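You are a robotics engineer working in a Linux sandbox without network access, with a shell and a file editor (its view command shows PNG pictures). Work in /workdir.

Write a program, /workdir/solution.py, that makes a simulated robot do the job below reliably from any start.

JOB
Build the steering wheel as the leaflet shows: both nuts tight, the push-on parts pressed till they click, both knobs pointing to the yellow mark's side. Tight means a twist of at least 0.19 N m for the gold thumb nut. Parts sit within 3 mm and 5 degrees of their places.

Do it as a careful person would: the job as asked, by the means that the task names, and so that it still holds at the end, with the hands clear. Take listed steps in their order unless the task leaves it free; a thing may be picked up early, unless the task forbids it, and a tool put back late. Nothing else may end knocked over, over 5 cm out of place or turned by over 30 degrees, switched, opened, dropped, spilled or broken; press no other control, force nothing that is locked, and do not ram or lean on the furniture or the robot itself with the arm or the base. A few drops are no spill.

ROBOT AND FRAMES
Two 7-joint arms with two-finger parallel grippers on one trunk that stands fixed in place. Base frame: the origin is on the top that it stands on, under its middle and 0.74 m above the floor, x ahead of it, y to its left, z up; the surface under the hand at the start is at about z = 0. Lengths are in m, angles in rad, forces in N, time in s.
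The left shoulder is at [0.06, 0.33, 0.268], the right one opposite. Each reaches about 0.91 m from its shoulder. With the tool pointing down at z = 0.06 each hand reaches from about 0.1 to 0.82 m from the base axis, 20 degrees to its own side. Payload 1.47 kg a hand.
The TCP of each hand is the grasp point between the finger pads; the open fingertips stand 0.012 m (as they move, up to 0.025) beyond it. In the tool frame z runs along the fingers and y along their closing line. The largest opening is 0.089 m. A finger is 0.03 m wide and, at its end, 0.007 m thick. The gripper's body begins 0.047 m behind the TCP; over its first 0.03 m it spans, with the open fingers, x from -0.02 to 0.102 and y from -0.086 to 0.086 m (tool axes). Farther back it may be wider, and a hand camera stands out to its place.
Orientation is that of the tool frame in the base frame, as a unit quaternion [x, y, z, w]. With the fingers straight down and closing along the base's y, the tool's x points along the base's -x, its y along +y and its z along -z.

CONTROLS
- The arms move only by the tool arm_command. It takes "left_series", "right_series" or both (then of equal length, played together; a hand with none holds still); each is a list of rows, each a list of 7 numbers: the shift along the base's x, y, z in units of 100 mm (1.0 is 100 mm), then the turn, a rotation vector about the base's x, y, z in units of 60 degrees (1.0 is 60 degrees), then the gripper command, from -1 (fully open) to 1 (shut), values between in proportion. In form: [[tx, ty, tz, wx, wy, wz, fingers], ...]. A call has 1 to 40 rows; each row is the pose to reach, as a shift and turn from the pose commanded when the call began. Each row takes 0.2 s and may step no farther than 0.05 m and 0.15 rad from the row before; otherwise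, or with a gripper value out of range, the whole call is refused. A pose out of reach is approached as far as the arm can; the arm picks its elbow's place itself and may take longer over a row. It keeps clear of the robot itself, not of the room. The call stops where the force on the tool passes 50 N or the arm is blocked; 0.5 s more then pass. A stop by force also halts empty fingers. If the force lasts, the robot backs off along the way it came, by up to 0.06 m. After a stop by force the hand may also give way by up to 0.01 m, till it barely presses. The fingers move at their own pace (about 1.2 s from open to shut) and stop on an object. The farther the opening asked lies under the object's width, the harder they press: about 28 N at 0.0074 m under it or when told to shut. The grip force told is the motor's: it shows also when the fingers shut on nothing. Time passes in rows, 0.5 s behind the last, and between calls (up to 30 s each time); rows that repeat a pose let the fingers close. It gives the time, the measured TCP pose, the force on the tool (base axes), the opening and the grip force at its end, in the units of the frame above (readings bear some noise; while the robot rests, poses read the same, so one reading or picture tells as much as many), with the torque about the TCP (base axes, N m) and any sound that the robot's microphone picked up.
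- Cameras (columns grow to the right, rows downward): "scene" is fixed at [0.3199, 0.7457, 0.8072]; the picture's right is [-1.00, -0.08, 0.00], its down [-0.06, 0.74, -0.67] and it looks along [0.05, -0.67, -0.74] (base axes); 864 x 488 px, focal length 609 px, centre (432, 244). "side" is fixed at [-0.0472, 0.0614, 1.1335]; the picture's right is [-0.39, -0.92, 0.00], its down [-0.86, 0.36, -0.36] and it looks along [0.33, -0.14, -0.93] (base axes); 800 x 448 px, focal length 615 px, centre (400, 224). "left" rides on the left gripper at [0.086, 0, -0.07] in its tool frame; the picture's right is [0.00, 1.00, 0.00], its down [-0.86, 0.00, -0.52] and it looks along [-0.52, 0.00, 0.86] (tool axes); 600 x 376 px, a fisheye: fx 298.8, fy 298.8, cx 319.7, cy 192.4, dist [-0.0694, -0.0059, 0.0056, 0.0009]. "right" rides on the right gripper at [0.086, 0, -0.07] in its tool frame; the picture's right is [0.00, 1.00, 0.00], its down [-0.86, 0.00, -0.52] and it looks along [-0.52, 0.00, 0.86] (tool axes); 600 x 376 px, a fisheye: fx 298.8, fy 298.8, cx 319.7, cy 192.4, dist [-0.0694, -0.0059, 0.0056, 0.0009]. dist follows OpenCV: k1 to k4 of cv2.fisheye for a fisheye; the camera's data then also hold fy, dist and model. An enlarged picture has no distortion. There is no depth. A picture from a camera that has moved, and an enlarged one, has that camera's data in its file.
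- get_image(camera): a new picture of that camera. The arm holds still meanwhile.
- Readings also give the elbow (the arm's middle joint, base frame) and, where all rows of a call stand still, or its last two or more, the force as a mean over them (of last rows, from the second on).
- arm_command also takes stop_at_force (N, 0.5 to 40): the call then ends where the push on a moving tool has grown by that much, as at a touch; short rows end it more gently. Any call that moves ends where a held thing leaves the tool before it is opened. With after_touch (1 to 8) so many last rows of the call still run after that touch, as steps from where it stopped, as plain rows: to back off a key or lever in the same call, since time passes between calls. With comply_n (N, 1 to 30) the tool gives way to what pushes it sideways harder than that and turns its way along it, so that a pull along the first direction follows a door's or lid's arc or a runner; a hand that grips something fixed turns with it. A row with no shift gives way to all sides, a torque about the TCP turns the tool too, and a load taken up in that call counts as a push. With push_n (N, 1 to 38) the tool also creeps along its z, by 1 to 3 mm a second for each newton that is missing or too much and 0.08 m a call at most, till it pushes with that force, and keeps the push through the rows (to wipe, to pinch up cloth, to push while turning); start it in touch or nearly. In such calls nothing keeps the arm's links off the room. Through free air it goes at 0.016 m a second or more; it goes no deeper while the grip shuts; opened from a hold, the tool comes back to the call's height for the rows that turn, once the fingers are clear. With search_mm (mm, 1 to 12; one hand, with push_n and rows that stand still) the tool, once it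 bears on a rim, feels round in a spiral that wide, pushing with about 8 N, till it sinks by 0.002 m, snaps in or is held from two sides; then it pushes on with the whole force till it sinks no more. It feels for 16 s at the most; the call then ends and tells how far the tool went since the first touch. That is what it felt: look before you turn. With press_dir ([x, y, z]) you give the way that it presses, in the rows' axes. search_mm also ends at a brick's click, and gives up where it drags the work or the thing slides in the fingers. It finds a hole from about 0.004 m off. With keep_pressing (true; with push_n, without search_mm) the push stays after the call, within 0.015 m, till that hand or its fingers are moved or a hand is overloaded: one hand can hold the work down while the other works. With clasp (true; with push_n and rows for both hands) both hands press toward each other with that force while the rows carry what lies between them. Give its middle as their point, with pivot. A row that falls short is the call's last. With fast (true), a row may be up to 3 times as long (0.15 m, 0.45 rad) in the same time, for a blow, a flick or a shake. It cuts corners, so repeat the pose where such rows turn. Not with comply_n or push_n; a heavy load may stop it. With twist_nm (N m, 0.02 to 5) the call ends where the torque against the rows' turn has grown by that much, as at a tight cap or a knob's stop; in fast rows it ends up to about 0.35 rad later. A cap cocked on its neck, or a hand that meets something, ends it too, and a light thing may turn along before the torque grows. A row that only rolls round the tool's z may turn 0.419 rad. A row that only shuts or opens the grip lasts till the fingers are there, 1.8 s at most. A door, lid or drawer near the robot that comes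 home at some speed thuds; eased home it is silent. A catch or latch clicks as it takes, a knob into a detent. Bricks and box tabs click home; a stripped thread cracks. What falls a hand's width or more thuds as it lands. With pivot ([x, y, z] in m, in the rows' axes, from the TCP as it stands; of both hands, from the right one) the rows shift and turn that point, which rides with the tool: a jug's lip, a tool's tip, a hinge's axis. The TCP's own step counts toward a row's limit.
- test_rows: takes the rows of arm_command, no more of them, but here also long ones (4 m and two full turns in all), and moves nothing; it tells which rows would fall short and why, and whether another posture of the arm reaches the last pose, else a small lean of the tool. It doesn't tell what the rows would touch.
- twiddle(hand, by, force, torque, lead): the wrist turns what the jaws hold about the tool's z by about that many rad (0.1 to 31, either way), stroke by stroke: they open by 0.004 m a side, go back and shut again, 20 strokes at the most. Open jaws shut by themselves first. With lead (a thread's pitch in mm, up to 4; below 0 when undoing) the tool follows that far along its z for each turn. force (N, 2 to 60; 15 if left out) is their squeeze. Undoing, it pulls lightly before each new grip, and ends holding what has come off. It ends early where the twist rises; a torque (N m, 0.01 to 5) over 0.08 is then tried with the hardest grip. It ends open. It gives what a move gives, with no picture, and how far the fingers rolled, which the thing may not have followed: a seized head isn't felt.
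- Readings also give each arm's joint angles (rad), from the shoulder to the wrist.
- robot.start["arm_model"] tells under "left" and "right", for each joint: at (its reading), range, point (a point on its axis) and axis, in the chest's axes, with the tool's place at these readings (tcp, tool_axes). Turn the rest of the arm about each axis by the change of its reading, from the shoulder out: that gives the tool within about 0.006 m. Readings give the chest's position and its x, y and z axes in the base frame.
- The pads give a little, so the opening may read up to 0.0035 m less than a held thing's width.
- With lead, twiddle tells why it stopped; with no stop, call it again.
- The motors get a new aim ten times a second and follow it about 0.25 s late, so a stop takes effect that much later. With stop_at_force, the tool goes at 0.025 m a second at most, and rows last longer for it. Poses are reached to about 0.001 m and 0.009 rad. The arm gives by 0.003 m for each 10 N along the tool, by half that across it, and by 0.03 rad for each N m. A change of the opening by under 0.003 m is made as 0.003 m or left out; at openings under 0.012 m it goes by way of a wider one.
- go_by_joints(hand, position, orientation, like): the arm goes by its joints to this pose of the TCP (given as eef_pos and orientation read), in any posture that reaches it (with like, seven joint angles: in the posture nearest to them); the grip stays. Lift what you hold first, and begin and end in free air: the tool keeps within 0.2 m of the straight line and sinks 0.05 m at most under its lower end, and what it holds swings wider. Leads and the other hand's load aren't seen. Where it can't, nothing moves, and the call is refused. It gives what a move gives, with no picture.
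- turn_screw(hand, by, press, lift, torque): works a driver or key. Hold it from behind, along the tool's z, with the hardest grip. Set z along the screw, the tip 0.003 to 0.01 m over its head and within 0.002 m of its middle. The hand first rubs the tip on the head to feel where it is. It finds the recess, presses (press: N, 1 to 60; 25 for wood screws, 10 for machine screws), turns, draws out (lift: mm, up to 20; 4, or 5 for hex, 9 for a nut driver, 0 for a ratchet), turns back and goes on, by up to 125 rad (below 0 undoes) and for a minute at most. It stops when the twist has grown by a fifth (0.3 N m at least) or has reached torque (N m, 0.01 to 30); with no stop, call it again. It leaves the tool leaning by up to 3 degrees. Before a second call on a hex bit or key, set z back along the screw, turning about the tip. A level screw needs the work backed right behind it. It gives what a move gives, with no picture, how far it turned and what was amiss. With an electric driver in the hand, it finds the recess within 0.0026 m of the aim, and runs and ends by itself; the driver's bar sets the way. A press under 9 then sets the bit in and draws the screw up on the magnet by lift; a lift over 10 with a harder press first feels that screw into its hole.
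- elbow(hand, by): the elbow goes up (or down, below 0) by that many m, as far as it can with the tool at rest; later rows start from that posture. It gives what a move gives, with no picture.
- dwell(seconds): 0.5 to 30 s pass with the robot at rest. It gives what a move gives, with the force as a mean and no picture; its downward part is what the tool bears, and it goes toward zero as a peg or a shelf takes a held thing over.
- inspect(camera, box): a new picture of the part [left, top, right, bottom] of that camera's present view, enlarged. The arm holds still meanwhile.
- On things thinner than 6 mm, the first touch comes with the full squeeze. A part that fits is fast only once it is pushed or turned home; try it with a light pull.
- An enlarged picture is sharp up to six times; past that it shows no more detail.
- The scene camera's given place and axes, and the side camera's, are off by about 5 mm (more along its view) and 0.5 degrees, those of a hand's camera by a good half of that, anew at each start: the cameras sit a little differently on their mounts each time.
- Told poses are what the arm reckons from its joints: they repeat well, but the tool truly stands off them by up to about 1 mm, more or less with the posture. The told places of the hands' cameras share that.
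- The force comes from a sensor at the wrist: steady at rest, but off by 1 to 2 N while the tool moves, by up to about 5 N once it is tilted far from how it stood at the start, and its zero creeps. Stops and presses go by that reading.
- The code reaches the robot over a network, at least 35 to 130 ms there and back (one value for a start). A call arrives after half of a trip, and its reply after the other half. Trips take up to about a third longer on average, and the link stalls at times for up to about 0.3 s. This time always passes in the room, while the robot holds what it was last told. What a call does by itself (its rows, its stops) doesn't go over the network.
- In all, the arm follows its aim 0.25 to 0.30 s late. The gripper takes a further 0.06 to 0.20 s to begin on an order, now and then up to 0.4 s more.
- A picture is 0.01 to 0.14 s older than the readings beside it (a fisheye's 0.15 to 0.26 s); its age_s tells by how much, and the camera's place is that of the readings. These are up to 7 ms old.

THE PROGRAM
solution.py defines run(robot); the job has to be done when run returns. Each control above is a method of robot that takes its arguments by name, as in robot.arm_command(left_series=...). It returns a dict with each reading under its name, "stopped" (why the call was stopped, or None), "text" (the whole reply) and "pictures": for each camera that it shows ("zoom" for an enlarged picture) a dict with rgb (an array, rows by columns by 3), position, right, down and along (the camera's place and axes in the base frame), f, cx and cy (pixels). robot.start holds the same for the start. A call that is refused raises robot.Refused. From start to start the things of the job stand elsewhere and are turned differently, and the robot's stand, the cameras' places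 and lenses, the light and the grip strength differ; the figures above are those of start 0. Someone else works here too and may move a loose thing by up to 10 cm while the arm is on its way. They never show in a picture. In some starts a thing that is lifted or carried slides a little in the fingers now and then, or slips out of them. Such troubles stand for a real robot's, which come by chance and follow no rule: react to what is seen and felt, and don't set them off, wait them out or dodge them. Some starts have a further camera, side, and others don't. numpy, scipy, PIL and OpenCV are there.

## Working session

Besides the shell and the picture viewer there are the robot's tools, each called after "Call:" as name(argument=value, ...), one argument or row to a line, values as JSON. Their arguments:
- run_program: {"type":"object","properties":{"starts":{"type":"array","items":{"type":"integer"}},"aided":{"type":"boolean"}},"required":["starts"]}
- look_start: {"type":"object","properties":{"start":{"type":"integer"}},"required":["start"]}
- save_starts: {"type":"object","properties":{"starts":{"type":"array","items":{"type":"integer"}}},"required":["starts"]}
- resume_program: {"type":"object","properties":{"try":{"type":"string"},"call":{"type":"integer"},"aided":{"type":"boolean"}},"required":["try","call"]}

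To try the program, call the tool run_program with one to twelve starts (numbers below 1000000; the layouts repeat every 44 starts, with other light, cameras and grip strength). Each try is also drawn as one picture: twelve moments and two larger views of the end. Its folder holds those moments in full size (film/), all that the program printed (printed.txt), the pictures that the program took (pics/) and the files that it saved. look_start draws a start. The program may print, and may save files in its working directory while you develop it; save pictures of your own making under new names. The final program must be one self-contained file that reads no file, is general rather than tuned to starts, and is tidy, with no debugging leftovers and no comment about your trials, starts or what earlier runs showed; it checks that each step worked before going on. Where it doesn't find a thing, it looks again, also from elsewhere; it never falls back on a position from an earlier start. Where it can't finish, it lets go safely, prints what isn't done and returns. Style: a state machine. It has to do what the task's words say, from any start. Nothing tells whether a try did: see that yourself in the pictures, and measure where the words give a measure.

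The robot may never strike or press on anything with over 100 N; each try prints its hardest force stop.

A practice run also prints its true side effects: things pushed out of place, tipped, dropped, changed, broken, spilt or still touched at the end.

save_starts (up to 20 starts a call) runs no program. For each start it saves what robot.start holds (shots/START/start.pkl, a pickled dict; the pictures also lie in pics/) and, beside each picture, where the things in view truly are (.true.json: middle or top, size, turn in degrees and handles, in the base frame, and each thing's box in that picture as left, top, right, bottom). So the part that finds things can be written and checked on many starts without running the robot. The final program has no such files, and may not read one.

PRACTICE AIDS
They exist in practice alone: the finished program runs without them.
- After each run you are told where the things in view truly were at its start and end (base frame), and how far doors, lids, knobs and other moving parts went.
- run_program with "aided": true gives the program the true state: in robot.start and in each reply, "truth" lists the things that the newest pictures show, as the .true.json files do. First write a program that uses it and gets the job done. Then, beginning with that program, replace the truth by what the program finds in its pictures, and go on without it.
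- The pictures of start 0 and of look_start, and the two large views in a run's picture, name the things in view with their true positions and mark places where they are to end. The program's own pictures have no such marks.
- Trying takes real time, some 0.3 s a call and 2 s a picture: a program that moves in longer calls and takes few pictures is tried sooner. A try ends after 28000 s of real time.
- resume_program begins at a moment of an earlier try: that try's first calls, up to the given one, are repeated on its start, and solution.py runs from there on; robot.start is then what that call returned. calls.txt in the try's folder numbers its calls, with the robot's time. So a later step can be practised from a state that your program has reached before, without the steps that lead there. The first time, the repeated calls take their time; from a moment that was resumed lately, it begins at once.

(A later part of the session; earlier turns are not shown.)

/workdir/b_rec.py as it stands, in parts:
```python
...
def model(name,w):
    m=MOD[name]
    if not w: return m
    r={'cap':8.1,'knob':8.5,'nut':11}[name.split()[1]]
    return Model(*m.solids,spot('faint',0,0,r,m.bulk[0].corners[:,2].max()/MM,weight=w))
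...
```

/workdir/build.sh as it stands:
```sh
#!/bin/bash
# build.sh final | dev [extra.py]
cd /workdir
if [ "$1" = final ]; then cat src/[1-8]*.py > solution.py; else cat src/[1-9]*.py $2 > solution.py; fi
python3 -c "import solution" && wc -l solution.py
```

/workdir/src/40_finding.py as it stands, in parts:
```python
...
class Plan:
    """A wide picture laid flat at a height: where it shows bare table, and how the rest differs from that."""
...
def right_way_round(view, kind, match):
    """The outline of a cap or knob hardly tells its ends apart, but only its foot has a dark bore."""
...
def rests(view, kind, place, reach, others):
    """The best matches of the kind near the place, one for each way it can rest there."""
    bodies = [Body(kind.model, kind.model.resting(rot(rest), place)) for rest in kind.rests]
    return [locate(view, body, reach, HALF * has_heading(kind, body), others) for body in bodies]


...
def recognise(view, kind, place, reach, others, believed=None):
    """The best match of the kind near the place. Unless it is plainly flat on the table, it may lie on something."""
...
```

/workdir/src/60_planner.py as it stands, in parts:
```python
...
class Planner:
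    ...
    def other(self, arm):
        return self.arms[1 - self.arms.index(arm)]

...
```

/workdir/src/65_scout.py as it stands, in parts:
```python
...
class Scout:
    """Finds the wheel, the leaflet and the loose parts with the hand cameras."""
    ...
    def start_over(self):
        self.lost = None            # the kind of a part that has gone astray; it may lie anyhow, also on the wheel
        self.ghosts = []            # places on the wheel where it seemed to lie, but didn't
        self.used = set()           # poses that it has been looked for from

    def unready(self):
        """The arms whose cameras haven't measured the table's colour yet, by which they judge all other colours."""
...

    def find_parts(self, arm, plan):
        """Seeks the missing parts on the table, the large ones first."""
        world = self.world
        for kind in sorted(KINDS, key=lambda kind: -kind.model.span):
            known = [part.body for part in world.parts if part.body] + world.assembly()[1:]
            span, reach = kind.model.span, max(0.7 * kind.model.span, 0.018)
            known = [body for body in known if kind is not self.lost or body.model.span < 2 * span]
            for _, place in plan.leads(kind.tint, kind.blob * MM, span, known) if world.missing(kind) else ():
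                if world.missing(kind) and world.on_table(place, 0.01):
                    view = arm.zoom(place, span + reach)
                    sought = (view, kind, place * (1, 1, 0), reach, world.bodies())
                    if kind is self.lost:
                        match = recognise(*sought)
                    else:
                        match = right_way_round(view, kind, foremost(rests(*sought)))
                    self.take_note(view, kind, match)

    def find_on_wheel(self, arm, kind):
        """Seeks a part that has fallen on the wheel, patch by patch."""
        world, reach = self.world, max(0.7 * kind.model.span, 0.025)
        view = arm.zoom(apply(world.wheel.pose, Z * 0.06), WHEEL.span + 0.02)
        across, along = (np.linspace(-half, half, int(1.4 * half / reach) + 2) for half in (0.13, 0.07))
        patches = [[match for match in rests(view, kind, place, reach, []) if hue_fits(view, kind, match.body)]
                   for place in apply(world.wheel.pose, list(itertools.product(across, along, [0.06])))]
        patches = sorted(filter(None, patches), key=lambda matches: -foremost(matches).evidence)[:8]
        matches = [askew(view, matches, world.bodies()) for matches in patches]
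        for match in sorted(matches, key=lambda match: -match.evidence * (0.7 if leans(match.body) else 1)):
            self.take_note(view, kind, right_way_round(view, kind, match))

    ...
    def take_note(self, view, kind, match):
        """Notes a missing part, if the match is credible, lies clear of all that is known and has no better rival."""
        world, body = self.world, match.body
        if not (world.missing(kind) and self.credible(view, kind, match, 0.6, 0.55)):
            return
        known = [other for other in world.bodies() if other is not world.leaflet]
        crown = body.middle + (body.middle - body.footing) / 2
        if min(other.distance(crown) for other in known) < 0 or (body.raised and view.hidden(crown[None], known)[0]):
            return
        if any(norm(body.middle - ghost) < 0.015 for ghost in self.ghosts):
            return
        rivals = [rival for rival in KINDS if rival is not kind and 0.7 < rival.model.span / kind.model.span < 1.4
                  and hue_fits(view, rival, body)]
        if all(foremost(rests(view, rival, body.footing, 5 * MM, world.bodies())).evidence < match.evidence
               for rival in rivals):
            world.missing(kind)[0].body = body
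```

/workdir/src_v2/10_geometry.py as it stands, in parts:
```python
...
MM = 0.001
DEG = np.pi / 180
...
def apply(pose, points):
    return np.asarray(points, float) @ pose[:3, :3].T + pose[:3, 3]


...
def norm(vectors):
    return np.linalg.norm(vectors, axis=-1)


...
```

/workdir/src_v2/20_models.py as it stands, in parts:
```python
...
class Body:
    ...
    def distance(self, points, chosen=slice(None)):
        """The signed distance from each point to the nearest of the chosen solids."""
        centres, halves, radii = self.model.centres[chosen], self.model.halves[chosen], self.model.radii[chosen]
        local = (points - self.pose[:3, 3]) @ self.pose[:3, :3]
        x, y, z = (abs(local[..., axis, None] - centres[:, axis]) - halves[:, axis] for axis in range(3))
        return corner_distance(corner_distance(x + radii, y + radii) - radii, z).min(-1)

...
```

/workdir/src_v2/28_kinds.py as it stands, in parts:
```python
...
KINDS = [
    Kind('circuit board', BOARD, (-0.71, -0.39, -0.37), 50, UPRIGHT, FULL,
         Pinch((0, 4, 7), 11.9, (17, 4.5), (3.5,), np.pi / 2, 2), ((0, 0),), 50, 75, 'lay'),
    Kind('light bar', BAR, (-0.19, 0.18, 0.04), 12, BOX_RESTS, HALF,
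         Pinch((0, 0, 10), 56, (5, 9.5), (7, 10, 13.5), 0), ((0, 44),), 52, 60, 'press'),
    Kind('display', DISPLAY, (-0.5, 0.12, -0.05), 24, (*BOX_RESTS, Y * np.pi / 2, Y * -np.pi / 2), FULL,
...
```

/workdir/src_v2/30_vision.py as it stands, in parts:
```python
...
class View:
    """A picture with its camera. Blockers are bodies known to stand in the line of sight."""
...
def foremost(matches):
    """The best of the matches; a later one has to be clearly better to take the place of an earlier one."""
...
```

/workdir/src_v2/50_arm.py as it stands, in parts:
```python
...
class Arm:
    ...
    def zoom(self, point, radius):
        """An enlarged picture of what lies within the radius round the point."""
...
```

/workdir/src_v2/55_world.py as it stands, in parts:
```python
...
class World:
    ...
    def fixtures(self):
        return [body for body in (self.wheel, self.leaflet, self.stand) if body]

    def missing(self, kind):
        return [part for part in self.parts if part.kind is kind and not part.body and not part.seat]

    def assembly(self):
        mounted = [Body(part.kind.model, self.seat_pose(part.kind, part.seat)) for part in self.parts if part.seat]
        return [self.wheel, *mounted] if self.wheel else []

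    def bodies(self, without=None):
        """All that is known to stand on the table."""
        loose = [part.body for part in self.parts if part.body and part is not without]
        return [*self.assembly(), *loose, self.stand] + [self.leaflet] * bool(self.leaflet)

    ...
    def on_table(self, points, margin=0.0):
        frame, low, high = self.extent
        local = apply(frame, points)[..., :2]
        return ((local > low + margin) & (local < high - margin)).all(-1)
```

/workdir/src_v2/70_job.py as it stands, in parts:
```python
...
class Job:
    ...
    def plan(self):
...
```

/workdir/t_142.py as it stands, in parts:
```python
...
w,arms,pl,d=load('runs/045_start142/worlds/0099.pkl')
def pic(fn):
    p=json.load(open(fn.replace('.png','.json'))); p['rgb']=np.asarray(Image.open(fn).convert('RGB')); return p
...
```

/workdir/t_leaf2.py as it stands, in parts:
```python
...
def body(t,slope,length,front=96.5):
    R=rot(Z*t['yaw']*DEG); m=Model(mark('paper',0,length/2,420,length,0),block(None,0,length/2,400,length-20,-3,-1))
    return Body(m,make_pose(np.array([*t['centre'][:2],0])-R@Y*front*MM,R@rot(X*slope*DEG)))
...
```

```bash
cd /workdir; cat src/55_world.py src/28_kinds.py; nproc; time python3 t_142.py
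```

```text
# ---------------------------------------------------------------- what is known of the room

@dataclass(eq=False)
class Part:
    kind: Kind
    body: Body = None           # None while it isn't known where it lies
    seat: tuple = None          # set once it is fast on the wheel
    failed: list = field(default_factory=list)      # grasps that didn't work, as poses of the tool
    laid: list = field(default_factory=list)        # spots of the table where it has been laid down


@functools.lru_cache(maxsize=None)
def hand_balls(millimetres, padding):
    """The gripper's skin at an opening, as balls in the tool frame: bare at the fingers, padded behind them."""
    skin = hand_model(millimetres * MM).skin
    return np.c_[skin, np.where(skin[:, 2] > -0.03, 0, padding)]


def placed(balls, pose):
    return np.c_[apply(pose, balls[:, :3]), balls[:, 3]]


class World:
    def __init__(self):
        self.parts = [Part(kind) for kind in KINDS for _ in kind.seats]
        self.stand = Body(STAND, np.eye(4))
        self.wheel = self.leaflet = self.walls = self.extent = None
        self.bare = np.zeros(FLOOR.shape[:2], bool)

    def seat_pose(self, kind, seat, turn=0.0):
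        return self.wheel.pose @ make_pose(np.array([*seat, kind.foot]) * MM, rot(Z * turn))

    def at_seat(self, part, seat):
        """Whether a loose part stands at its seat already."""
        body = part.body
        return body.raised and body.tilt < 10 * DEG and apart(body.pose, self.seat_pose(part.kind, seat)) < 5 * MM

    def place_wheel(self, pose):
        """Sets the wheel flat on the table, in line with a pose of its own or of a plate on it."""
        self.wheel = Body(WHEEL, make_pose(pose[:3, 3] * (1, 1, 0), rot(Z * heading(pose[:3, 0]))))

    def table_frame(self):
        """The wheel's pose, turned so that its y points away from the robot."""
        return moved(self.wheel.pose, turn=Z * HALF * (self.wheel.pose[:3, 1] @ self.wheel.pose[:3, 3] < 0))

    def carrier(self, kind):
        """The body that bears the kind's seats, and those that stand on it."""
        base = FACE if kind.foot > FACE_KIND.foot else BOARD if BOARD_KIND.foot < kind.foot < FACE_KIND.foot else WHEEL
        bodies = self.assembly()
        carrier = next(body for body in bodies if body.model is base)
        return carrier, [body for body in bodies if body is not carrier]

    def fixtures(self):
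        return [body for body in (self.wheel, self.leaflet, self.stand) if body]

    def missing(self, kind):
        return [part for part in self.parts if part.kind is kind and not part.body and not part.seat]

    def assembly(self):
        mounted = [Body(part.kind.model, self.seat_pose(part.kind, part.seat)) for part in self.parts if part.seat]
        return [self.wheel, *mounted] if self.wheel else []

    def bodies(self, without=None):
        """All that is known to stand on the table."""
        loose = [part.body for part in self.parts if part.body and part is not without]
        return [*self.assembly(), *loose, self.stand] + [self.leaflet] * bool(self.leaflet)

    def obstacles(self, without=None):
        return self.bodies(without) + [self.walls] * bool(self.walls)

    def add_table(self, bare):
        """Widens the known table top, which lies square to the wheel. Walls may stand behind it and near its ends."""
        self.bare |= bare
        if self.wheel:
            frame = self.table_frame()
            cells = apply(inverse(frame), np.c_[FLOOR[self.bare], np.zeros(self.bare.sum())])
            low, high = np.percentile(cells[:, :2], [0.1, 99.9], axis=0)
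            self.extent = (inverse(frame), low, high)
            left, right, back = (low[0] - 0.13) / MM, (high[0] + 0.13) / MM, high[1] / MM
            self.walls = Body(Model(block(None, 0, back + 200, 3000, 400, 0, 2000),
                                    *[block(None, x, 0, 400, 3000, 0, 2000) for x in (left - 200, right + 200)]), frame)

    def on_table(self, points, margin=0.0):
        frame, low, high = self.extent
        local = apply(frame, points)[..., :2]
        return ((local > low + margin) & (local < high - margin)).all(-1)


# ---------------------------------------------------------------- the parts and the leaflet's steps

@dataclass(frozen=True)
class Pinch:
    """The feature that the fingers take, in mm and in the part's own frame."""
    middle: tuple
    width: float
    patch: tuple                # how far its faces reach from the middle: along the pads, and upward
    tips: tuple                 # heights for the fingertips while the part is set in, the best first
    closing: float = None       # the heading of the closing line; None on a round part
    ledge: float = 0.0          # the fingers stay this far above the part's foot


@dataclass(frozen=True, eq=False)
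class Kind:
    name: str
    model: Model
    tint: tuple                 # brightness, red and blue against the table, as logarithms
    blob: float                 # about half its breadth in mm
    rests: tuple                # the turns from upright that it can lie in
    period: float               # the turn after which it fits its seat again; 0 for any
    pinch: Pinch
    seats: tuple                # its places on the wheel in mm
    foot: float                 # the height of its foot in mm when it is home,
    rim: float                  # and when it stands on its seat's rim instead
    fastening: str
    pointer: bool = False       # whether it is round, and only a stripe tells how it is turned


UPRIGHT = (np.zeros(3),)
ROUND_RESTS = (*UPRIGHT, X * np.pi / 2, X * np.pi)
BOX_RESTS = (*ROUND_RESTS, X * -np.pi / 2)
FULL, HALF = 2 * np.pi, np.pi


def cap_kind(colour, tint, seat):
    return Kind(f'{colour} cap', cap_model(colour), tint, 10, ROUND_RESTS, 0,
                Pinch((0, 0, 6), 19, (0, 5.5), (3.5, 5.5)), (seat,), 71, 77, 'press')


def knob_kind(colour, tint, seat):
    return Kind(f'{colour} knob', knob_model(colour), tint, 11, ROUND_RESTS, FULL,
                Pinch((0, 0, 8), 20, (0, 7.5), (4.5, 7)), (seat,), 71, 77, 'press', pointer=True)


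KINDS = [
    Kind('circuit board', BOARD, (-0.71, -0.39, -0.37), 50, UPRIGHT, FULL,
         Pinch((0, 4, 7), 11.9, (17, 4.5), (3.5,), np.pi / 2, 2), ((0, 0),), 50, 75, 'lay'),
    Kind('light bar', BAR, (-0.19, 0.18, 0.04), 12, BOX_RESTS, HALF,
         Pinch((0, 0, 10), 56, (5, 9.5), (7, 10, 13.5), 0), ((0, 44),), 52, 60, 'press'),
    Kind('display', DISPLAY, (-0.5, 0.12, -0.05), 24, (*BOX_RESTS, Y * np.pi / 2, Y * -np.pi / 2), FULL,
         Pinch((0, 0, 10), 58, (20, 9.5), (7, 10, 12.5), 0), ((0, 12),), 52, 62, 'press'),
    Kind('face plate', FACE, (-0.1, 0.14, 0.01), 56, UPRIGHT, FULL,
         Pinch((0, -33, 9), 26, (0, 5.5), (4.5, 7.5), np.pi / 2, 3), ((0, 0),), 66, 75, 'lay'),
    Kind('thumb nut', NUT, (-0.3, 0.38, -0.73), 12, ROUND_RESTS, 0,
         Pinch((0, 0, 9.5), 23.2, (0, 4.5), (7.5,)), tuple(STUDS), 69, 75, 'screw'),
    knob_kind('orange', (-0.22, 0.66, -0.5), (-35, -33)),
    knob_kind('purple', (-0.27, 0.46, 0.54), (35, -33)),
    cap_kind('red', (-0.55, 1.19, -0.04), (-58, 36)),
    cap_kind('yellow', (0.0, 0.33, -0.95), (-58, 0)),
    cap_kind('green', (-0.48, -0.32, -0.42), (58, 36)),
    cap_kind('blue', (-0.4, -0.18, 0.49), (58, 0)),
    Kind('hand grip', GRIP, (-0.79, 1.18, -0.03), 18, (*UPRIGHT, Y * np.pi / 2, Y * np.pi), HALF,
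         Pinch((0, 0, 9), 28.5, (45, 7), (4, 7), 0), ((-118, 0), (118, 0)), 46, 54, 'press'),
]
BOARD_KIND, FACE_KIND = KINDS[0], KINDS[3]


2
137_right.png bare 0.12 tint [-0.272  0.293 -0.141] 
    small [(0.24, [328.0, 85.0]), (0.1, [326.0, 81.0])] 
    all [(0.24, [328.0, 85.0]), (0.1, [326.0, 81.0])]
144_right.png bare 0.0 tint [-0.191  0.302 -0.044] 
    small [(0.37, [-59.0, -260.0]), (0.28, [384.0, -263.0]), (0.27, [-70.0, 87.0])] 
    all [(0.37, [-59.0, -260.0]), (0.27, [-70.0, 87.0]), (0.14, [77.0, -274.0]), (0.13, [268.0, 88.0])]
152_right.png bare 0.0 tint [-0.119  0.305 -0.045] 
    small [(0.36, [-72.0, 215.0]), (0.32, [603.0, 63.0]), (0.26, [-66.0, -268.0])] 
    all [(0.36, [-72.0, 215.0]), (0.32, [603.0, 63.0]), (0.26, [-66.0, -268.0]), (0.2, [-59.0, -125.0])]
157_right.png bare 0.0 tint [-0.337  0.229 -0.058] 
    small [(0.34, [446.0, -258.0]), (0.3, [465.0, -197.0]), (0.28, [-63.0, 183.0])] 
    all [(0.28, [-63.0, 183.0]), (0.28, [-59.0, -204.0]), (0.26, [-62.0, 265.0]), (0.24, [260.0, 636.0])]
173_right.png bare 0.0 tint [-0.134  0.223 -0.021] 
    small [(0.29, [448.0, -256.0]), (0.25, [467.0, -201.0]), (0.25, [386.0, -258.0])] 
    all [(0.16, [263.0, 93.0]), (0.11, [119.0, 305.0]), (0.09, [539.0, 121.0])]
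229_right.png bare 0.0 tint [-0.138  0.152  0.08 ] 
    small [(0.34, [727.0, -205.0]), (0.3, [605.0, -130.0]), (0.25, [389.0, -263.0])] 
    all [(0.34, [727.0, -205.0]), (0.3, [605.0, -130.0]), (0.18, [264.0, 96.0]), (0.15, [597.0, -141.0])]
273_right.png bare 0.0 tint [-0.061  0.095  0.054] 
    small [(0.26, [360.0, -219.0]), (0.24, [474.0, -256.0]), (0.24, [466.0, -200.0])] 
    all [(0.18, [260.0, 96.0]), (0.11, [174.0, 17.0]), (0.08, [186.0, 12.0])]
315_right.png bare 0.0 tint [-0.132  0.113  0.091] 
    small [(0.28, [686.0, -180.0]), (0.26, [360.0, -218.0]), (0.25, [801.0, -247.0])] 
    all [(0.28, [686.0, -180.0]), (0.25, [801.0, -247.0]), (0.25, [594.0, -137.0]), (0.25, [800.0, -480.0])]
319_right.png bare 0.0 tint [-0.09   0.11   0.078] 
    small [(0.26, [466.0, -200.0]), (0.25, [360.0, -224.0]), (0.24, [474.0, -257.0])] 
    all [(0.14, [413.0, -144.0]), (0.1, [185.0, -40.0]), (0.08, [467.0, -375.0])]
347_right.png bare 0.0 tint [-0.124  0.111  0.095] 
    small [(0.28, [594.0, -134.0]), (0.27, [685.0, -179.0]), (0.27, [801.0, -246.0])] 
    all [(0.28, [594.0, -134.0]), (0.27, [685.0, -179.0]), (0.27, [801.0, -246.0]), (0.25, [800.0, -487.0])]
353_right.png bare 0.0 tint [-0.09   0.111  0.082] 
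    small [(0.26, [360.0, -225.0]), (0.26, [466.0, -201.0]), (0.25, [475.0, -256.0])] 
    all [(0.12, [411.0, -144.0]), (0.09, [201.0, -45.0])]
383_right.png bare 0.0 tint [-0.139  0.11   0.087] 
    small [(0.28, [684.0, -179.0]), (0.26, [594.0, -136.0]), (0.26, [360.0, -218.0])] 
    all [(0.28, [684.0, -179.0]), (0.26, [594.0, -136.0]), (0.26, [800.0, -485.0]), (0.25, [801.0, -248.0])]
389_right.png bare 0.0 tint [-0.091  0.108  0.073] 
    small [(0.27, [466.0, -201.0]), (0.26, [360.0, -225.0]), (0.24, [475.0, -257.0])] 
    all [(0.13, [189.0, -41.0]), (0.12, [411.0, -144.0]), (0.09, [458.0, -373.0])]
420_right.png bare 0.0 tint [-0.127  0.112  0.088] 
    small [(0.27, [684.0, -179.0]), (0.27, [594.0, -136.0]), (0.26, [466.0, -200.0])] 
    all [(0.27, [684.0, -179.0]), (0.27, [594.0, -136.0]), (0.25, [801.0, -246.0]), (0.24, [800.0, -486.0])]
425_right.png bare 0.0 tint [-0.088  0.109  0.075] 
    small [(0.26, [466.0, -201.0]), (0.25, [360.0, -224.0]), (0.25, [475.0, -257.0])] 
    all [(0.14, [187.0, -41.0]), (0.13, [410.0, -144.0]), (0.09, [196.0, -44.0])]
455_right.png bare 0.0 tint [-0.122  0.115  0.079] 
    small [(0.27, [684.0, -179.0]), (0.27, [593.0, -137.0]), (0.26, [801.0, -246.0])] 
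    all [(0.27, [684.0, -179.0]), (0.27, [593.0, -137.0]), (0.26, [801.0, -246.0]), (0.25, [800.0, -485.0])]
460_right.png bare 0.0 tint [-0.072  0.106  0.075] 
    small [(0.27, [466.0, -201.0]), (0.26, [360.0, -225.0]), (0.24, [474.0, -257.0])] 
    all [(0.12, [411.0, -144.0]), (0.12, [184.0, -38.0]), (0.08, [456.0, -373.0])]
486_right.png bare 0.0 tint [-0.117  0.232  0.031] 
    small [(0.29, [-66.0, 132.0]), (0.29, [-61.0, -228.0]), (0.28, [-54.0, -68.0])] 
    all [(0.29, [-66.0, 132.0]), (0.29, [-61.0, -228.0]), (0.28, [-54.0, -68.0]), (0.23, [798.0, -408.0])]
/491_left.png bare 0.38 tint [0.06  0.029 0.002] 
    small [(0.39, [614.0, 192.0]), (0.32, [376.0, 95.0]), (0.3, [400.0, 95.0])] 
    all [(0.39, [614.0, 192.0]), (0.32, [376.0, 95.0]), (0.3, [400.0, 95.0]), (0.3, [700.0, 644.0])]
496_right.png bare 0.0 tint [0.332 0.148 0.01 ] 
    small [(0.27, [471.0, -215.0]), (0.22, [613.0, -219.0]), (0.21, [369.0, -258.0])] 
    all [(0.22, [613.0, -219.0]), (0.19, [786.0, -693.0]), (0.17, [798.0, -522.0]), (0.17, [798.0, -351.0])]
/502_left.png bare 0.94 tint [-0.286  0.054 -0.017] 
    small [(0.27, [799.0, 190.0]), (0.25, [797.0, 374.0]), (0.25, [799.0, 565.0])] 
    all [(0.27, [799.0, 190.0]), (0.25, [797.0, 374.0]), (0.25, [799.0, 565.0]), (0.25, [-67.0, 439.0])]
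506_right.png bare 0.0 tint [-0.1    0.129  0.105] 
    small [(0.32, [354.0, -226.0]), (0.32, [390.0, -137.0]), (0.3, [388.0, -279.0])] 
    all [(0.32, [390.0, -137.0]), (0.25, [158.0, -678.0]), (0.25, [369.0, -137.0]), (0.21, [97.0, -685.0])]
512_right.png bare 0.0 tint [-0.132  0.23  -0.069] 
    small [(0.32, [455.0, -186.0]), (0.28, [360.0, -243.0]), (0.22, [-55.0, -211.0])] 
    all [(0.22, [-55.0, -211.0]), (0.21, [437.0, 248.0]), (0.17, [412.0, 422.0]), (0.17, [423.0, 399.0])]
/526_left.png bare 0.0 tint [-0.172  0.24  -0.073] 
    small [(0.27, [448.0, -263.0]), (0.26, [461.0, -203.0]), (0.26, [387.0, -271.0])] 
    all [(0.17, [263.0, 89.0]), (0.12, [119.0, 303.0]), (0.08, [502.0, 85.0])]
real	0m14.234s
user	0m14.102s
sys	0m0.420s
```

```bash
cd /workdir; cp -r src src_bak6; python3 - <<'E'
p='src/65_scout.py'; s=open(p).read()
s=s.replace("""        self.used = set()           # poses that it has been looked for from
""","""        self.used = set()           # poses that it has been looked for from
        self.tried = []             # places that have been enlarged for it
""")
old=s[s.index("    def find_parts(self, arm, plan):"):s.index("    def find_on_wheel")]
new='''    def leads(self, plan, kind):
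        """The places on the table that are worth an enlarged picture. A lost part is sought at more of them, also on
        larger parts, and first where it hasn't been sought yet."""
        world, span = self.world, kind.model.span
        known = [part.body for part in world.parts if part.body] + world.assembly()[1:]

        def best(hidden, among, count):
            leads = [(score * 0.5 ** sum(norm(place - other) < span / 2 for other in self.tried), place)
                     for score, place in plan.leads(kind.tint, kind.blob * MM, span, hidden, among)
                     if world.on_table(place, 0.01)]
            return [place for _, place in sorted(leads, key=lambda lead: -lead[0])[:count]]

        if kind is not self.lost:
            return best(known, 3, 3)
        places = best(known, 16, 4)
        on_larger = best([body for body in known if body.model.span < 2 * span], 6, 2)
        places += [place for place in on_larger if all(norm(place - other) > span / 2 for other in places)]
        self.tried += places
        return places

    def find_parts(self, arm, plan):
        """Seeks the missing parts on the table, the large ones first."""
        world = self.world
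        for kind in sorted(KINDS, key=lambda kind: -kind.model.span):
            span, reach = kind.model.span, max(0.7 * kind.model.span, 0.018)
            for place in self.leads(plan, kind) if world.missing(kind) else ():
                if world.missing(kind):
                    view = arm.zoom(place, span + reach)
                    sought = (view, kind, place * (1, 1, 0), reach, world.bodies())
                    if kind is self.lost:
                        match = recognise(*sought)
                    else:
                        match = right_way_round(view, kind, foremost(rests(*sought)))
                    self.take_note(view, kind, match)

'''
s=s.replace(old,new)
s=s.replace("""        if any(norm(body.middle - ghost) < 0.015 for ghost in self.ghosts):
            return
""","""        sunk = min(other.distance(apply(body.pose, body.model.skin)).min() for other in known) < -1 * MM
        if kind is self.lost and sunk and not body.raised and match.support < 0.75:
            return
        if any(norm(body.middle - ghost) < 0.015 for ghost in self.ghosts):
            return
""")
open(p,'w').write(s)
E
grep -n "def raised" -A4 src/20_models.py; grep -n "def distance" -A8 src/20_models.py
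cat > t_142c.py <<'E'
from t_142 import *
sc=Scout(w,pl); w.parts[1].body=None; sc.lost=kind
hue=None
for fn in sorted(glob.glob('runs/044_start142/pics/*_right.png')+glob.glob('runs/044_start142/pics/*_left.png')):
    n=int(fn.split('/')[-1][:3])
    if n==0: continue
    v=View(pic(fn),0.0,[w.stand],hue if 'right' in fn else None)
    try: plan=Plan(v,covered=w.fixtures())
    except Blocked: continue
    if 'right' in fn: hue=plan.table_hue
    near=norm(plan.points-true)<0.008
    if n<137 or not plan.seen[near].any(): continue
    L=sc.leads(plan,kind)
    print(fn[-13:],[('*' if norm(p-true)<0.025 else '')+str((p[:2]*1e3).round().astype(int).tolist()) for p in L])
E
cat > t_142d.py <<'E'
from t_142 import *
sc=Scout(w,pl); w.parts[1].body=None; sc.lost=kind
hue=Plan(View(pic('runs/044_start142/pics/144_right.png'),0.0,[w.stand]),covered=w.fixtures()).table_hue
calls=[l.split() for l in open('runs/044_start142/calls.txt')]
pc=[int(c[0]) for c in calls if c and c[-1] in('inspect','get_image')]
pics=[p for p in sorted(glob.glob('runs/044_start142/pics/*.png'),key=lambda p:int(p.split('/')[-1].split('_')[0])) if '/000' not in p]
P=dict(zip(pc,pics))
for c in (144,145,172,176,177,180,186,200,209,212,233,236):
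    v=View(pic(P[c]),0.0,[],hue); place=v.eye+v.axes[2]*(0.006-v.eye[2])/v.axes[2,2]
    m=recognise(v,kind,place*(1,1,0),max(.7*kind.model.span,.018),w.bodies())
    w.parts[1].body=None; sc.take_note(v,kind,m); noted=w.parts[1].body is not None; w.parts[1].body=None
    print(c,'su%.2f sh%.2f ev%.0f'%(m.support,m.share,m.evidence*1e3),(m.body.middle*1e3).round(),'tilt%.0f'%(m.body.tilt/DEG),'raised',m.body.raised,'noted',noted, 'plate dist %.1f'%(w.parts[3].body.distance(apply(m.body.pose,m.body.model.skin)).min()*1e3))
E
(timeout 100 python3 t_142c.py > o1.txt 2>&1 &) ; timeout 100 python3 t_142d.py; cat o1.txt
```

```text
99:    def raised(self):
100-        """Whether it lies on something else than the table."""
101-        return self.footing[2] > 3 * MM
102-
103-    def at(self, pose):
115:    def distance(self, points, chosen=slice(None)):
116-        """The signed distance from each point to the nearest of the chosen solids."""
117-        centres, halves, radii = self.model.centres[chosen], self.model.halves[chosen], self.model.radii[chosen]
118-        local = (points - self.pose[:3, 3]) @ self.pose[:3, :3]
119-        x, y, z = (abs(local[..., axis, None] - centres[:, axis]) - halves[:, axis] for axis in range(3))
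120-        return corner_distance(corner_distance(x + radii, y + radii) - radii, z).min(-1)
121-
122-    def clearance(self, balls):
123-        """The least room between the solids and balls (rows of x, y, z, radius), if any come near."""
144 su0.00 sh0.00 ev0 [434. -19.  10.] tilt0 raised False noted False plate dist 146.5
145 su0.00 sh0.00 ev0 [434. -19.  10.] tilt0 raised False noted False plate dist 146.5
172 su0.00 sh0.48 ev-74 [ 538. -173.    6.] tilt90 raised False noted False plate dist 20.2
176 su0.00 sh0.00 ev0 [ 560. -115.   10.] tilt0 raised False noted False plate dist 67.5
177 su0.00 sh0.00 ev0 [ 560. -115.   10.] tilt0 raised False noted False plate dist 67.5
180 su0.56 sh0.11 ev1 [ 447. -212.    6.] tilt90 raised False noted False plate dist -0.5
186 su0.69 sh0.50 ev27 [ 345. -215.    6.] tilt90 raised False noted False plate dist -0.5
200 su0.00 sh0.00 ev0 [ 380. -232.   10.] tilt0 raised False noted False plate dist -1.2
209 su0.56 sh0.65 ev15 [ 462. -186.    6.] tilt90 raised False noted False plate dist -0.4
212 su0.58 sh0.60 ev19 [ 461. -188.    6.] tilt90 raised False noted False plate dist -0.4
233 su0.60 sh0.33 ev10 [ 449. -203.    6.] tilt90 raised False noted False plate dist -0.4
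236 su0.00 sh0.00 ev0 [ 445. -128.   10.] tilt0 raised False noted False plate dist 36.9
137_right.png ['[328, 85]', '[326, 81]']
144_right.png ['[77, -274]', '*[268, 88]', '[93, 275]', '[384, -263]', '[354, -204]']
152_right.png ['[603, 63]', '[252, 393]', '[242, 373]', '[247, 265]']
157_right.png ['[446, -258]', '[465, -197]']
173_right.png ['[119, 305]', '[539, 121]', '*[263, 93]', '[468, -235]', '[363, -239]']
229_right.png ['[727, -205]', '[605, -130]', '[597, -141]', '[399, -565]']
273_right.png ['[174, 17]', '[186, 12]', '*[260, 96]', '[360, -219]', '[474, -256]']
315_right.png ['[686, -180]', '[618, -141]', '[416, -144]', '[522, -625]', '[360, -218]']
319_right.png ['[185, -40]', '[467, -375]', '[413, -144]', '[400, -272]', '[466, -200]']
347_right.png ['[685, -179]', '[339, -147]', '[618, -140]', '[594, -134]']
353_right.png ['[201, -45]', '[411, -144]', '[475, -256]', '[449, -264]']
383_right.png ['[684, -179]', '[339, -147]', '[527, -625]', '[616, -140]', '[466, -200]']
389_right.png ['[458, -373]', '[189, -41]', '[411, -144]', '[400, -272]', '[475, -257]']
420_right.png ['[684, -179]', '[594, -136]', '[341, -147]', '[590, -141]', '[360, -219]']
425_right.png ['[187, -41]', '[196, -44]', '[410, -144]', '[400, -272]', '[449, -264]']
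455_right.png ['[617, -141]', '*[264, 93]', '[684, -179]', '[337, -147]', '[466, -200]']
460_right.png ['[456, -373]', '[184, -38]', '[411, -144]', '[474, -257]', '[400, -272]']
486_right.png ['[369, -299]', '*[266, 93]', '[450, -263]', '[463, -199]']
/491_left.png ['[614, 192]', '[376, 95]', '[400, 95]']
496_right.png ['[613, -219]', '[713, -164]', '[471, -215]']
/502_left.png ['[352, 103]', '[669, 174]', '[403, 104]']
506_right.png ['[390, -137]', '[369, -137]', '[112, -22]', '[609, -224]', '[354, -226]']
512_right.png ['[437, 248]', '[412, 422]', '[423, 399]', '[447, 427]']
/526_left.png ['[502, 85]', '[119, 303]', '*[263, 89]', '[467, -238]', '[448, -263]']
```

```bash
cd /workdir; python3 - <<'E'
p='src/65_scout.py'; s=open(p).read()
s=s.replace("""        sunk = min(other.distance(apply(body.pose, body.model.skin)).min() for other in known) < -1 * MM
        if kind is self.lost and sunk and not body.raised and match.support < 0.75:
            return
""","""        overlaps = min(other.distance(apply(body.pose, body.model.skin)).min() for other in known) < 0
        if kind is self.lost and overlaps and not body.raised and match.support < 0.72:
            return
""")
open(p,'w').write(s)
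E
./build.sh final; cp solution.py solution_v3.py; rm -rf src_v3; cp -r src src_v3; awk 'length>120' solution.py | wc -l; python3 -m pyflakes solution.py 2>&1 | head; grep -n "open(\|pickle\|truth" solution.py | head; md5sum solution.py; diff solution_v2.py solution.py | head -170
```

```text
2164 solution.py
0
python3.13: No module named pyflakes
63132e1a407e7ac689d52da4c2916e47  solution.py
624a625
> SPOTS = np.pad(FLOOR[::10, ::10].reshape(-1, 2), ((0, 0), (0, 1)))
1437a1439,1459
>     def spots(self, arm, part, obstacles):
>         """Free spots of the table for the part, the handiest first. Those come late where it fits only at some turns,
>         that lie far out, or where it has been laid before."""
>         span, reach = part.kind.model.span, norm((SPOTS - arm.chain.shoulder)[:, :2])
>         room = np.min([body.distance(SPOTS + Z * 0.01) for body in obstacles], 0) - span
>         possible = (room > 0.02 - span / 2) & (reach > 0.27) & (reach < 0.68) & self.world.on_table(SPOTS, 0.03 + span)
>         handy = (room > 0.02) & (reach < 0.56) & self.world.on_table(SPOTS, 0.07 + span)
>         costs = norm(SPOTS - part.body.middle) + 6 * np.maximum(0.08 - room, 0) + 0.3 * ~handy
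>         costs += 0.2 * sum(norm(SPOTS - spot) < 0.04 for spot in part.laid)
>         while possible.any():
>             spot = SPOTS[np.where(possible, costs, np.inf).argmin()]
>             possible &= norm(SPOTS - spot) >= 0.06
>             yield spot
> 
>     @staticmethod
>     def lies_clear(body, obstacles):
>         """Whether the body keeps off all else where it lies and on its way down."""
>         skin = apply(body.pose, body.model.skin[::1 + len(body.model.skin) // 300])
>         return all(other.distance(np.vstack([skin, skin + Z * 0.04])).min() > 0.012
>                    for other in obstacles if other.distance(body.middle) < body.model.span + 0.06)
> 
1439,1440c1461
<         """The part as it would stand on free spots of the table, held at this lean; the handiest first.
<         A spot where it has been laid before comes late, for moving it there again would gain nothing."""
---
>         """The part as it would stand on free spots of the table, held at this lean."""
1442,1452c1463,1464
<         points = np.pad(FLOOR[::10, ::10].reshape(-1, 2), ((0, 0), (0, 1)))
<         reach = norm(points[:, :2] - arm.chain.shoulder[:2])
<         points = points[(reach > 0.27) & (reach < 0.56) & self.world.on_table(points, 0.07 + model.span)]
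<         room = np.min([body.distance(points + Z * 0.01) for body in obstacles], 0) - model.span
<         costs = np.where(room > 0.02, norm(points - part.body.middle) + 6 * np.maximum(0.08 - room, 0), np.inf)
<         costs += 0.2 * sum(norm(points - spot) < 0.04 for spot in part.laid)
<         for _ in range(6):
<             if costs.min(initial=np.inf) == np.inf:
<                 return
<             spot, choices = points[costs.argmin()], []
<             costs[norm(points - spot) < 0.06] = np.inf
---
>         for spot in itertools.islice(self.spots(arm, part, obstacles), 9):
>             choices = []
1455,1457c1467,1469
<                 found = self.station(arm, body.pose @ grip, [width + 12 * MM], obstacles)
<                 if found:
<                     choices.append((found.cost + 0.15 * abs(turn), body))
---
>                 if self.lies_clear(body, obstacles):
>                     found = self.station(arm, body.pose @ grip, [width + 12 * MM], obstacles)
>                     choices += [(found.cost + 0.15 * abs(turn), body)] if found else []
1583d1594
< SPOTS = np.pad(FLOOR[::10, ::10].reshape(-1, 2), ((0, 0), (0, 1)))
1604a1616
>         self.tried = []             # places that have been enlarged for it
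1713a1726,1745
>     def leads(self, plan, kind):
>         """The places on the table that are worth an enlarged picture. A lost part is sought at more of them, also on
>         larger parts, and first where it hasn't been sought yet."""
>         world, span = self.world, kind.model.span
>         known = [part.body for part in world.parts if part.body] + world.assembly()[1:]
> 
>         def best(hidden, among, count):
>             leads = [(score * 0.5 ** sum(norm(place - other) < span / 2 for other in self.tried), place)
>                      for score, place in plan.leads(kind.tint, kind.blob * MM, span, hidden, among)
>                      if world.on_table(place, 0.01)]
>             return [place for _, place in sorted(leads, key=lambda lead: -lead[0])[:count]]
> 
>         if kind is not self.lost:
>             return best(known, 3, 3)
>         places = best(known, 16, 4)
>         on_larger = best([body for body in known if body.model.span < 2 * span], 6, 2)
>         places += [place for place in on_larger if all(norm(place - other) > span / 2 for other in places)]
>         self.tried += places
>         return places
> 
1718d1749
<             known = [part.body for part in world.parts if part.body] + world.assembly()[1:]
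1720,1722c1751,1752
<             known = [body for body in known if kind is not self.lost or body.model.span < 2 * span]
<             for _, place in plan.leads(kind.tint, kind.blob * MM, span, known) if world.missing(kind) else ():
<                 if world.missing(kind) and world.on_table(place, 0.01):
---
>             for place in self.leads(plan, kind) if world.missing(kind) else ():
>                 if world.missing(kind):
1757a1788,1790
>             return
>         overlaps = min(other.distance(apply(body.pose, body.model.skin)).min() for other in known) < 0
>         if kind is self.lost and overlaps and not body.raised and match.support < 0.72:
```

Call:
run_program(
  starts=[142,136],
)

```text
start 142: the program ran to its end; ended at 1186 s after 603 calls; force stops 0; side effects: none; picture: runs/046_start142/film.png
truly, at the start (base frame, m): green circuit board middle [0.656, 0.437, 0.006], turned -121.0 degrees; aluminium face plate middle [0.416, -0.231, 0.008], turned 5.0 degrees; dash display middle [0.127, 0.221, 0.01], turned 106.0 degrees; shift light bar middle [0.309, 0.146, 0.006], turned -10.0 degrees; gold thumb nut middle [0.296, -0.186, 0.008], turned 177.0 degrees; gold thumb nut middle [0.538, 0.086, 0.008], turned -88.0 degrees; orange knob middle [0.26, -0.454, 0.009], turned -41.0 degrees; purple knob middle [0.53, 0.376, 0.009], turned -6.0 degrees; red button cap middle [0.665, -0.272, 0.007], turned -1.0 degrees; yellow button cap middle [0.253, -0.11, 0.007], turned -159.0 degrees; green button cap middle [0.202, -0.257, 0.007], turned -83.0 degrees; blue button cap middle [0.426, -0.47, 0.007], turned 150.0 degrees; red hand grip middle [0.456, 0.305, 0.01], turned -86.0 degrees; red hand grip middle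 [0.462, -0.352, 0.01], turned 77.0 degrees; carbon wheel plate middle [0.381, -0.02, 0.044], turned -90.0 degrees; leaflet middle [0.672, -0.017, 0.133], turned -91.0 degrees
truly, at the end (base frame, m): green circuit board middle [0.378, -0.021, 0.056], turned -91.0 degrees; aluminium face plate middle [0.378, -0.02, 0.074], turned -91.0 degrees; dash display middle [0.39, -0.021, 0.062], turned -91.0 degrees; shift light bar middle [0.422, -0.022, 0.062], turned -91.0 degrees; gold thumb nut middle [0.337, -0.085, 0.077], turned 147.0 degrees; gold thumb nut middle [0.339, 0.047, 0.076], turned -68.0 degrees; orange knob middle [0.345, 0.015, 0.08], turned -91.0 degrees; purple knob middle [0.344, -0.055, 0.08], turned -92.0 degrees; red button cap middle [0.415, 0.037, 0.078], turned 86.0 degrees; yellow button cap middle [0.379, 0.038, 0.078], turned -117.0 degrees; green button cap middle [0.412, -0.079, 0.078], turned -38.0 degrees; blue button cap middle [0.377, -0.078, 0.078], turned -91.0 degrees; red hand grip middle [0.38, 0.098, 0.056], turned -91.0 degrees; red hand grip middle [0.376, -0.138, 0.056], turned 89.0 degrees
The steering wheel is built.

start 136: the program ran to its end; ended at 1146 s after 631 calls; force stops 0; side effects: none; picture: runs/046_start136/film.png
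truly, at the start (base frame, m): green circuit board middle [0.231, 0.288, 0.006], turned 1.0 degrees; aluminium face plate middle [0.417, -0.524, 0.008], turned 152.0 degrees; dash display middle [0.404, 0.177, 0.01], turned -132.0 degrees; shift light bar middle [0.266, 0.153, 0.006], turned -166.0 degrees; gold thumb nut middle [0.139, -0.253, 0.008], turned 95.0 degrees; gold thumb nut middle [0.267, -0.314, 0.008], turned 66.0 degrees; orange knob middle [0.67, -0.416, 0.009], turned -110.0 degrees; purple knob middle [0.53, 0.342, 0.009], turned 23.0 degrees; red button cap middle [0.234, -0.174, 0.007], turned 77.0 degrees; yellow button cap middle [0.229, -0.136, 0.007], turned -109.0 degrees; green button cap middle [0.49, -0.186, 0.007], turned -11.0 degrees; blue button cap middle [0.484, -0.318, 0.007], turned 23.0 degrees; red hand grip middle [0.376, 0.432, 0.01], turned 78.0 degrees; red hand grip middle [0.433, -0.256, 0.01], turned 78.0 degrees; carbon wheel plate middle [0.331, -0.07, 0.044], turned -90.0 degrees; leaflet middle [0.633, -0.054, 0.133], turned -89.0 degrees
truly, at the end (base frame, m): green circuit board middle [0.328, -0.07, 0.056], turned -91.0 degrees; aluminium face plate middle [0.328, -0.069, 0.074], turned -91.0 degrees; dash display middle [0.34, -0.07, 0.062], turned -91.0 degrees; shift light bar middle [0.372, -0.07, 0.062], turned -91.0 degrees; gold thumb nut middle [0.289, -0.004, 0.076], turned 78.0 degrees; gold thumb nut middle [0.287, -0.136, 0.076], turned 47.0 degrees; orange knob middle [0.296, -0.034, 0.08], turned -90.0 degrees; purple knob middle [0.295, -0.104, 0.08], turned -91.0 degrees; red button cap middle [0.365, -0.012, 0.078], turned 77.0 degrees; yellow button cap middle [0.329, -0.011, 0.078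], turned -113.0 degrees; green button cap middle [0.364, -0.128, 0.078], turned 20.0 degrees; blue button cap middle [0.328, -0.127, 0.078], turned 37.0 degrees; red hand grip middle [0.329, 0.048, 0.056], turned 89.0 degrees; red hand grip middle [0.326, -0.188, 0.056], turned 90.0 degrees
The steering wheel is built.
```

```bash
cd /workdir; md5sum solution.py solution_v3.py; cat verify.py; ls runs | tail -5; grep -n "get_image" runs/046_start142/calls.txt | tail -12; echo; grep -n "get_image" runs/046_start136/calls.txt | tail -6
```

```text
63132e1a407e7ac689d52da4c2916e47  solution.py
63132e1a407e7ac689d52da4c2916e47  solution_v3.py
import numpy as np
# true end poses (x, y, z in mm, turn): board, face, display, bar, nut, nut, orange, purple, red, yellow, green, blue, grip, grip
T={34:"327 80 56 -91;327 81 74 -91;339 80 62 -91;371 80 62 -91;287 14 77 79;288 146 76 142;294 116 80 -90;294 46 80 -91;364 138 78 0;328 139 78 0;363 22 78 0;327 23 78 0;329 198 56 -91;327 -38 56 89",
35:"378 81 56 -92;378 81 74 -93;390 80 62 -93;422 79 62 88;335 16 77 0;341 148 76 0;346 117 80 -93;343 47 80 -93;416 137 78 0;380 139 78 0;411 21 78 0;375 23 78 0;383 198 56 -93;373 -38 56 87",
36:"378 -70 56 -91;379 -70 74 -91;390 -70 62 -91;422 -71 62 -91;339 -4 76 0;337 -136 77 0;346 -35 80 -91;345 -105 80 -91;416 -13 78 0;380 -12 78 0;414 -129 78 0;378 -128 78 0;380 48 56 -91;376 -188 56 -90",
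37:"378 -171 56 -90;378 -171 74 -90;390 -171 62 -90;422 -171 62 90;338 -237 77 0;337 -105 76 0;345 -136 80 -90;346 -206 80 -91;414 -113 78 0;378 -113 78 0;415 -229 78 0;379 -229 78 0;377 -52 56 -89;379 -288 56 -89",
38:"377 130 56 -90;378 130 74 -90;389 130 62 -90;421 130 62 -90;338 64 76 0;337 196 76 0;345 165 80 -91;345 95 80 -89;414 188 78 0;378 188 78 0;414 72 78 0;378 72 78 0;377 248 56 90;378 12 56 90",
39:"387 -135 56 -48;386 -136 74 -48;396 -127 62 -47;419 -106 62 133;402 -211 76 0;313 -114 76 0;338 -132 80 -47;386 -184 80 -48;374 -69 78 0;347 -93 78 0;452 -154 78 0;426 -178 78 0;308 -49 56 -48;467 -223 56 132",
40:"379 -70 56 -92;378 -70 74 -93;391 -70 62 -92;423 -71 62 88;335 -134 77 0;341 -3 77 0;347 -33 80 -92;343 -103 80 -93;417 -14 78 0;381 -12 78 0;411 -129 78 0;375 -128 78 0;383 48 56 88;373 -188 56 88",
41:"378 -70 56 -90;379 -70 74 -90;390 -70 62 -89;422 -70 62 -89;338 -136 77 0;337 -4 76 0;345 -36 80 -89;346 -106 80 -89;414 -12 78 0;378 -12 78 0;415 -128 78 0;379 -128 78 0;377 48 56 -90;379 -188 56 90",
42:"378 -70 56 -87;379 -71 74 -87;390 -69 62 -88;422 -68 62 -87;341 -138 76 0;335 -6 76 0;344 -37 80 -89;347 -107 80 -88;412 -11 78 0;376 -13 78 0;417 -127 78 0;381 -129 78 0;373 48 56 -87;383 -188 56 -87",
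43:"328 -69 56 -91;327 -70 74 -92;340 -70 62 -91;372 -70 62 89;290 -3 76 0;286 -135 76 0;295 -34 80 -91;293 -104 80 -91;365 -13 78 0;329 -12 78 0;362 -129 78 0;326 -128 78 0;331 48 56 88;324 -188 56 88"}
S=[([(0,0)],56,360),([(0,0)],74,360),([(0,12)],62,360),([(0,44)],62,180),*[([(-66,-40),(66,-40)],76.5,0)]*2,([(-35,-33)],80,360),([(35,-33)],80,360),([(-58,36)],78,0),([(-58,0)],78,0),([(58,36)],78,0),([(58,0)],78,0),*[([(-118,0),(118,0)],56,180)]*2]
for s,t in T.items():
    P=np.array([r.split() for r in t.split(';')],float); g=P[12:,0]+1j*P[12:,1]; c=g.mean(); u=(g[0]-g[1])/abs(g[0]-g[1])
    if abs(np.angle(u*np.exp(-1j*np.radians(P[0,3]))))>2: u=-u
    yaw=np.degrees(np.angle(u)); d=[];a=[]
    for p,(seats,z,per) in zip(P,S):
        l=(p[0]+1j*p[1]-c)/u; d.append(np.hypot(min(abs(l-x-1j*y) for x,y in seats),p[2]-z)); a.append(abs((p[3]-yaw+per/2)%per-per/2) if per else 0)
    L=[l.split() for l in open(f'runs/041_start{s}/calls.txt') if l[0].isdigit()]; names=[l[3] for l in L]; first=names.index('test_rows')
    ep=[]; last=-99
    for i,n in enumerate(names):
        if n=='get_image' and i>first-8:
            if 'test_rows' in names[max(last,0):i] or last<0: ep.append((i+1,L[i][1],' '.join(x[:4] for x in names[i-6:i])))
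            last=i
    print(s,'worst %.1f mm %.1f deg'%(max(d),max(a)),'twiddles',names.count('twiddle'),*['\n     '+str(e) for e in ep])
044_start160
045_start136
045_start142
046_start136
046_start142
7:7 5.7 s get_image
22:22 20.5 s get_image
23:23 21.1 s get_image
30:30 29.9 s get_image

19:19 20.0 s get_image
27:27 32.4 s get_image
396:396 833.6 s get_image
401:401 837.8 s get_image
411:411 848.3 s get_image
416:416 852.4 s get_image
```

```bash
cd /workdir; for r in runs/044_start1{45,48,51,54,57,60} runs/046_start142 runs/046_start136; do echo $r $(stat -c %y $r/calls.txt | cut -c12-19) first_pic $(stat -c %y $r/pics/000_scene.png | cut -c12-19) film $(stat -c %y $r/film.png | cut -c12-19); done; sed -n 380,420p runs/046_start136/calls.txt | awk '{printf "%s:%s:%s ", $1,$2,$4}'
```

```text
runs/044_start145 00:00:00 first_pic 00:00:00 film 00:00:00
runs/044_start148 00:00:00 first_pic 00:00:00 film 00:00:00
runs/044_start151 00:00:00 first_pic 00:00:00 film 00:00:00
runs/044_start154 00:00:00 first_pic 00:00:00 film 00:00:00
runs/044_start157 00:00:00 first_pic 00:00:00 film 00:00:00
runs/044_start160 00:00:00 first_pic 00:00:00 film 00:00:00
runs/046_start142 00:00:00 first_pic 00:00:00 film 00:00:00
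runs/046_start136 00:00:00 first_pic 00:00:00 film 00:00:00
380:811.5:arm_command 381:812.5:arm_command 382:813.3:arm_command 383:814.9:arm_command 384:816.0:dwell 385:816.0:inspect 386:821.5:go_by_joints 387:824.0:go_by_joints 388:825.8:go_by_joints 389:827.6:go_by_joints 390:828.7:dwell 391:828.8:inspect 392:831.1:arm_command 393:832.1:arm_command 394:833.2:dwell 395:833.3:inspect 396:833.6:get_image 397:834.0:inspect 398:835.2:arm_command 399:836.7:go_by_joints 400:837.8:dwell 401:837.8:get_image 402:838.2:inspect 403:841.7:go_by_joints 404:842.9:arm_command 405:844.0:dwell 406:844.0:inspect 407:845.9:arm_command 408:846.9:arm_command 409:848.0:dwell 410:848.0:inspect 411:848.3:get_image 412:848.6:inspect 413:849.8:arm_command 414:851.3:go_by_joints 415:852.4:dwell 416:852.4:get_image 417:852.8:inspect 418:860.0:go_by_joints 419:861.2:arm_command 420:862.2:dwell 
```

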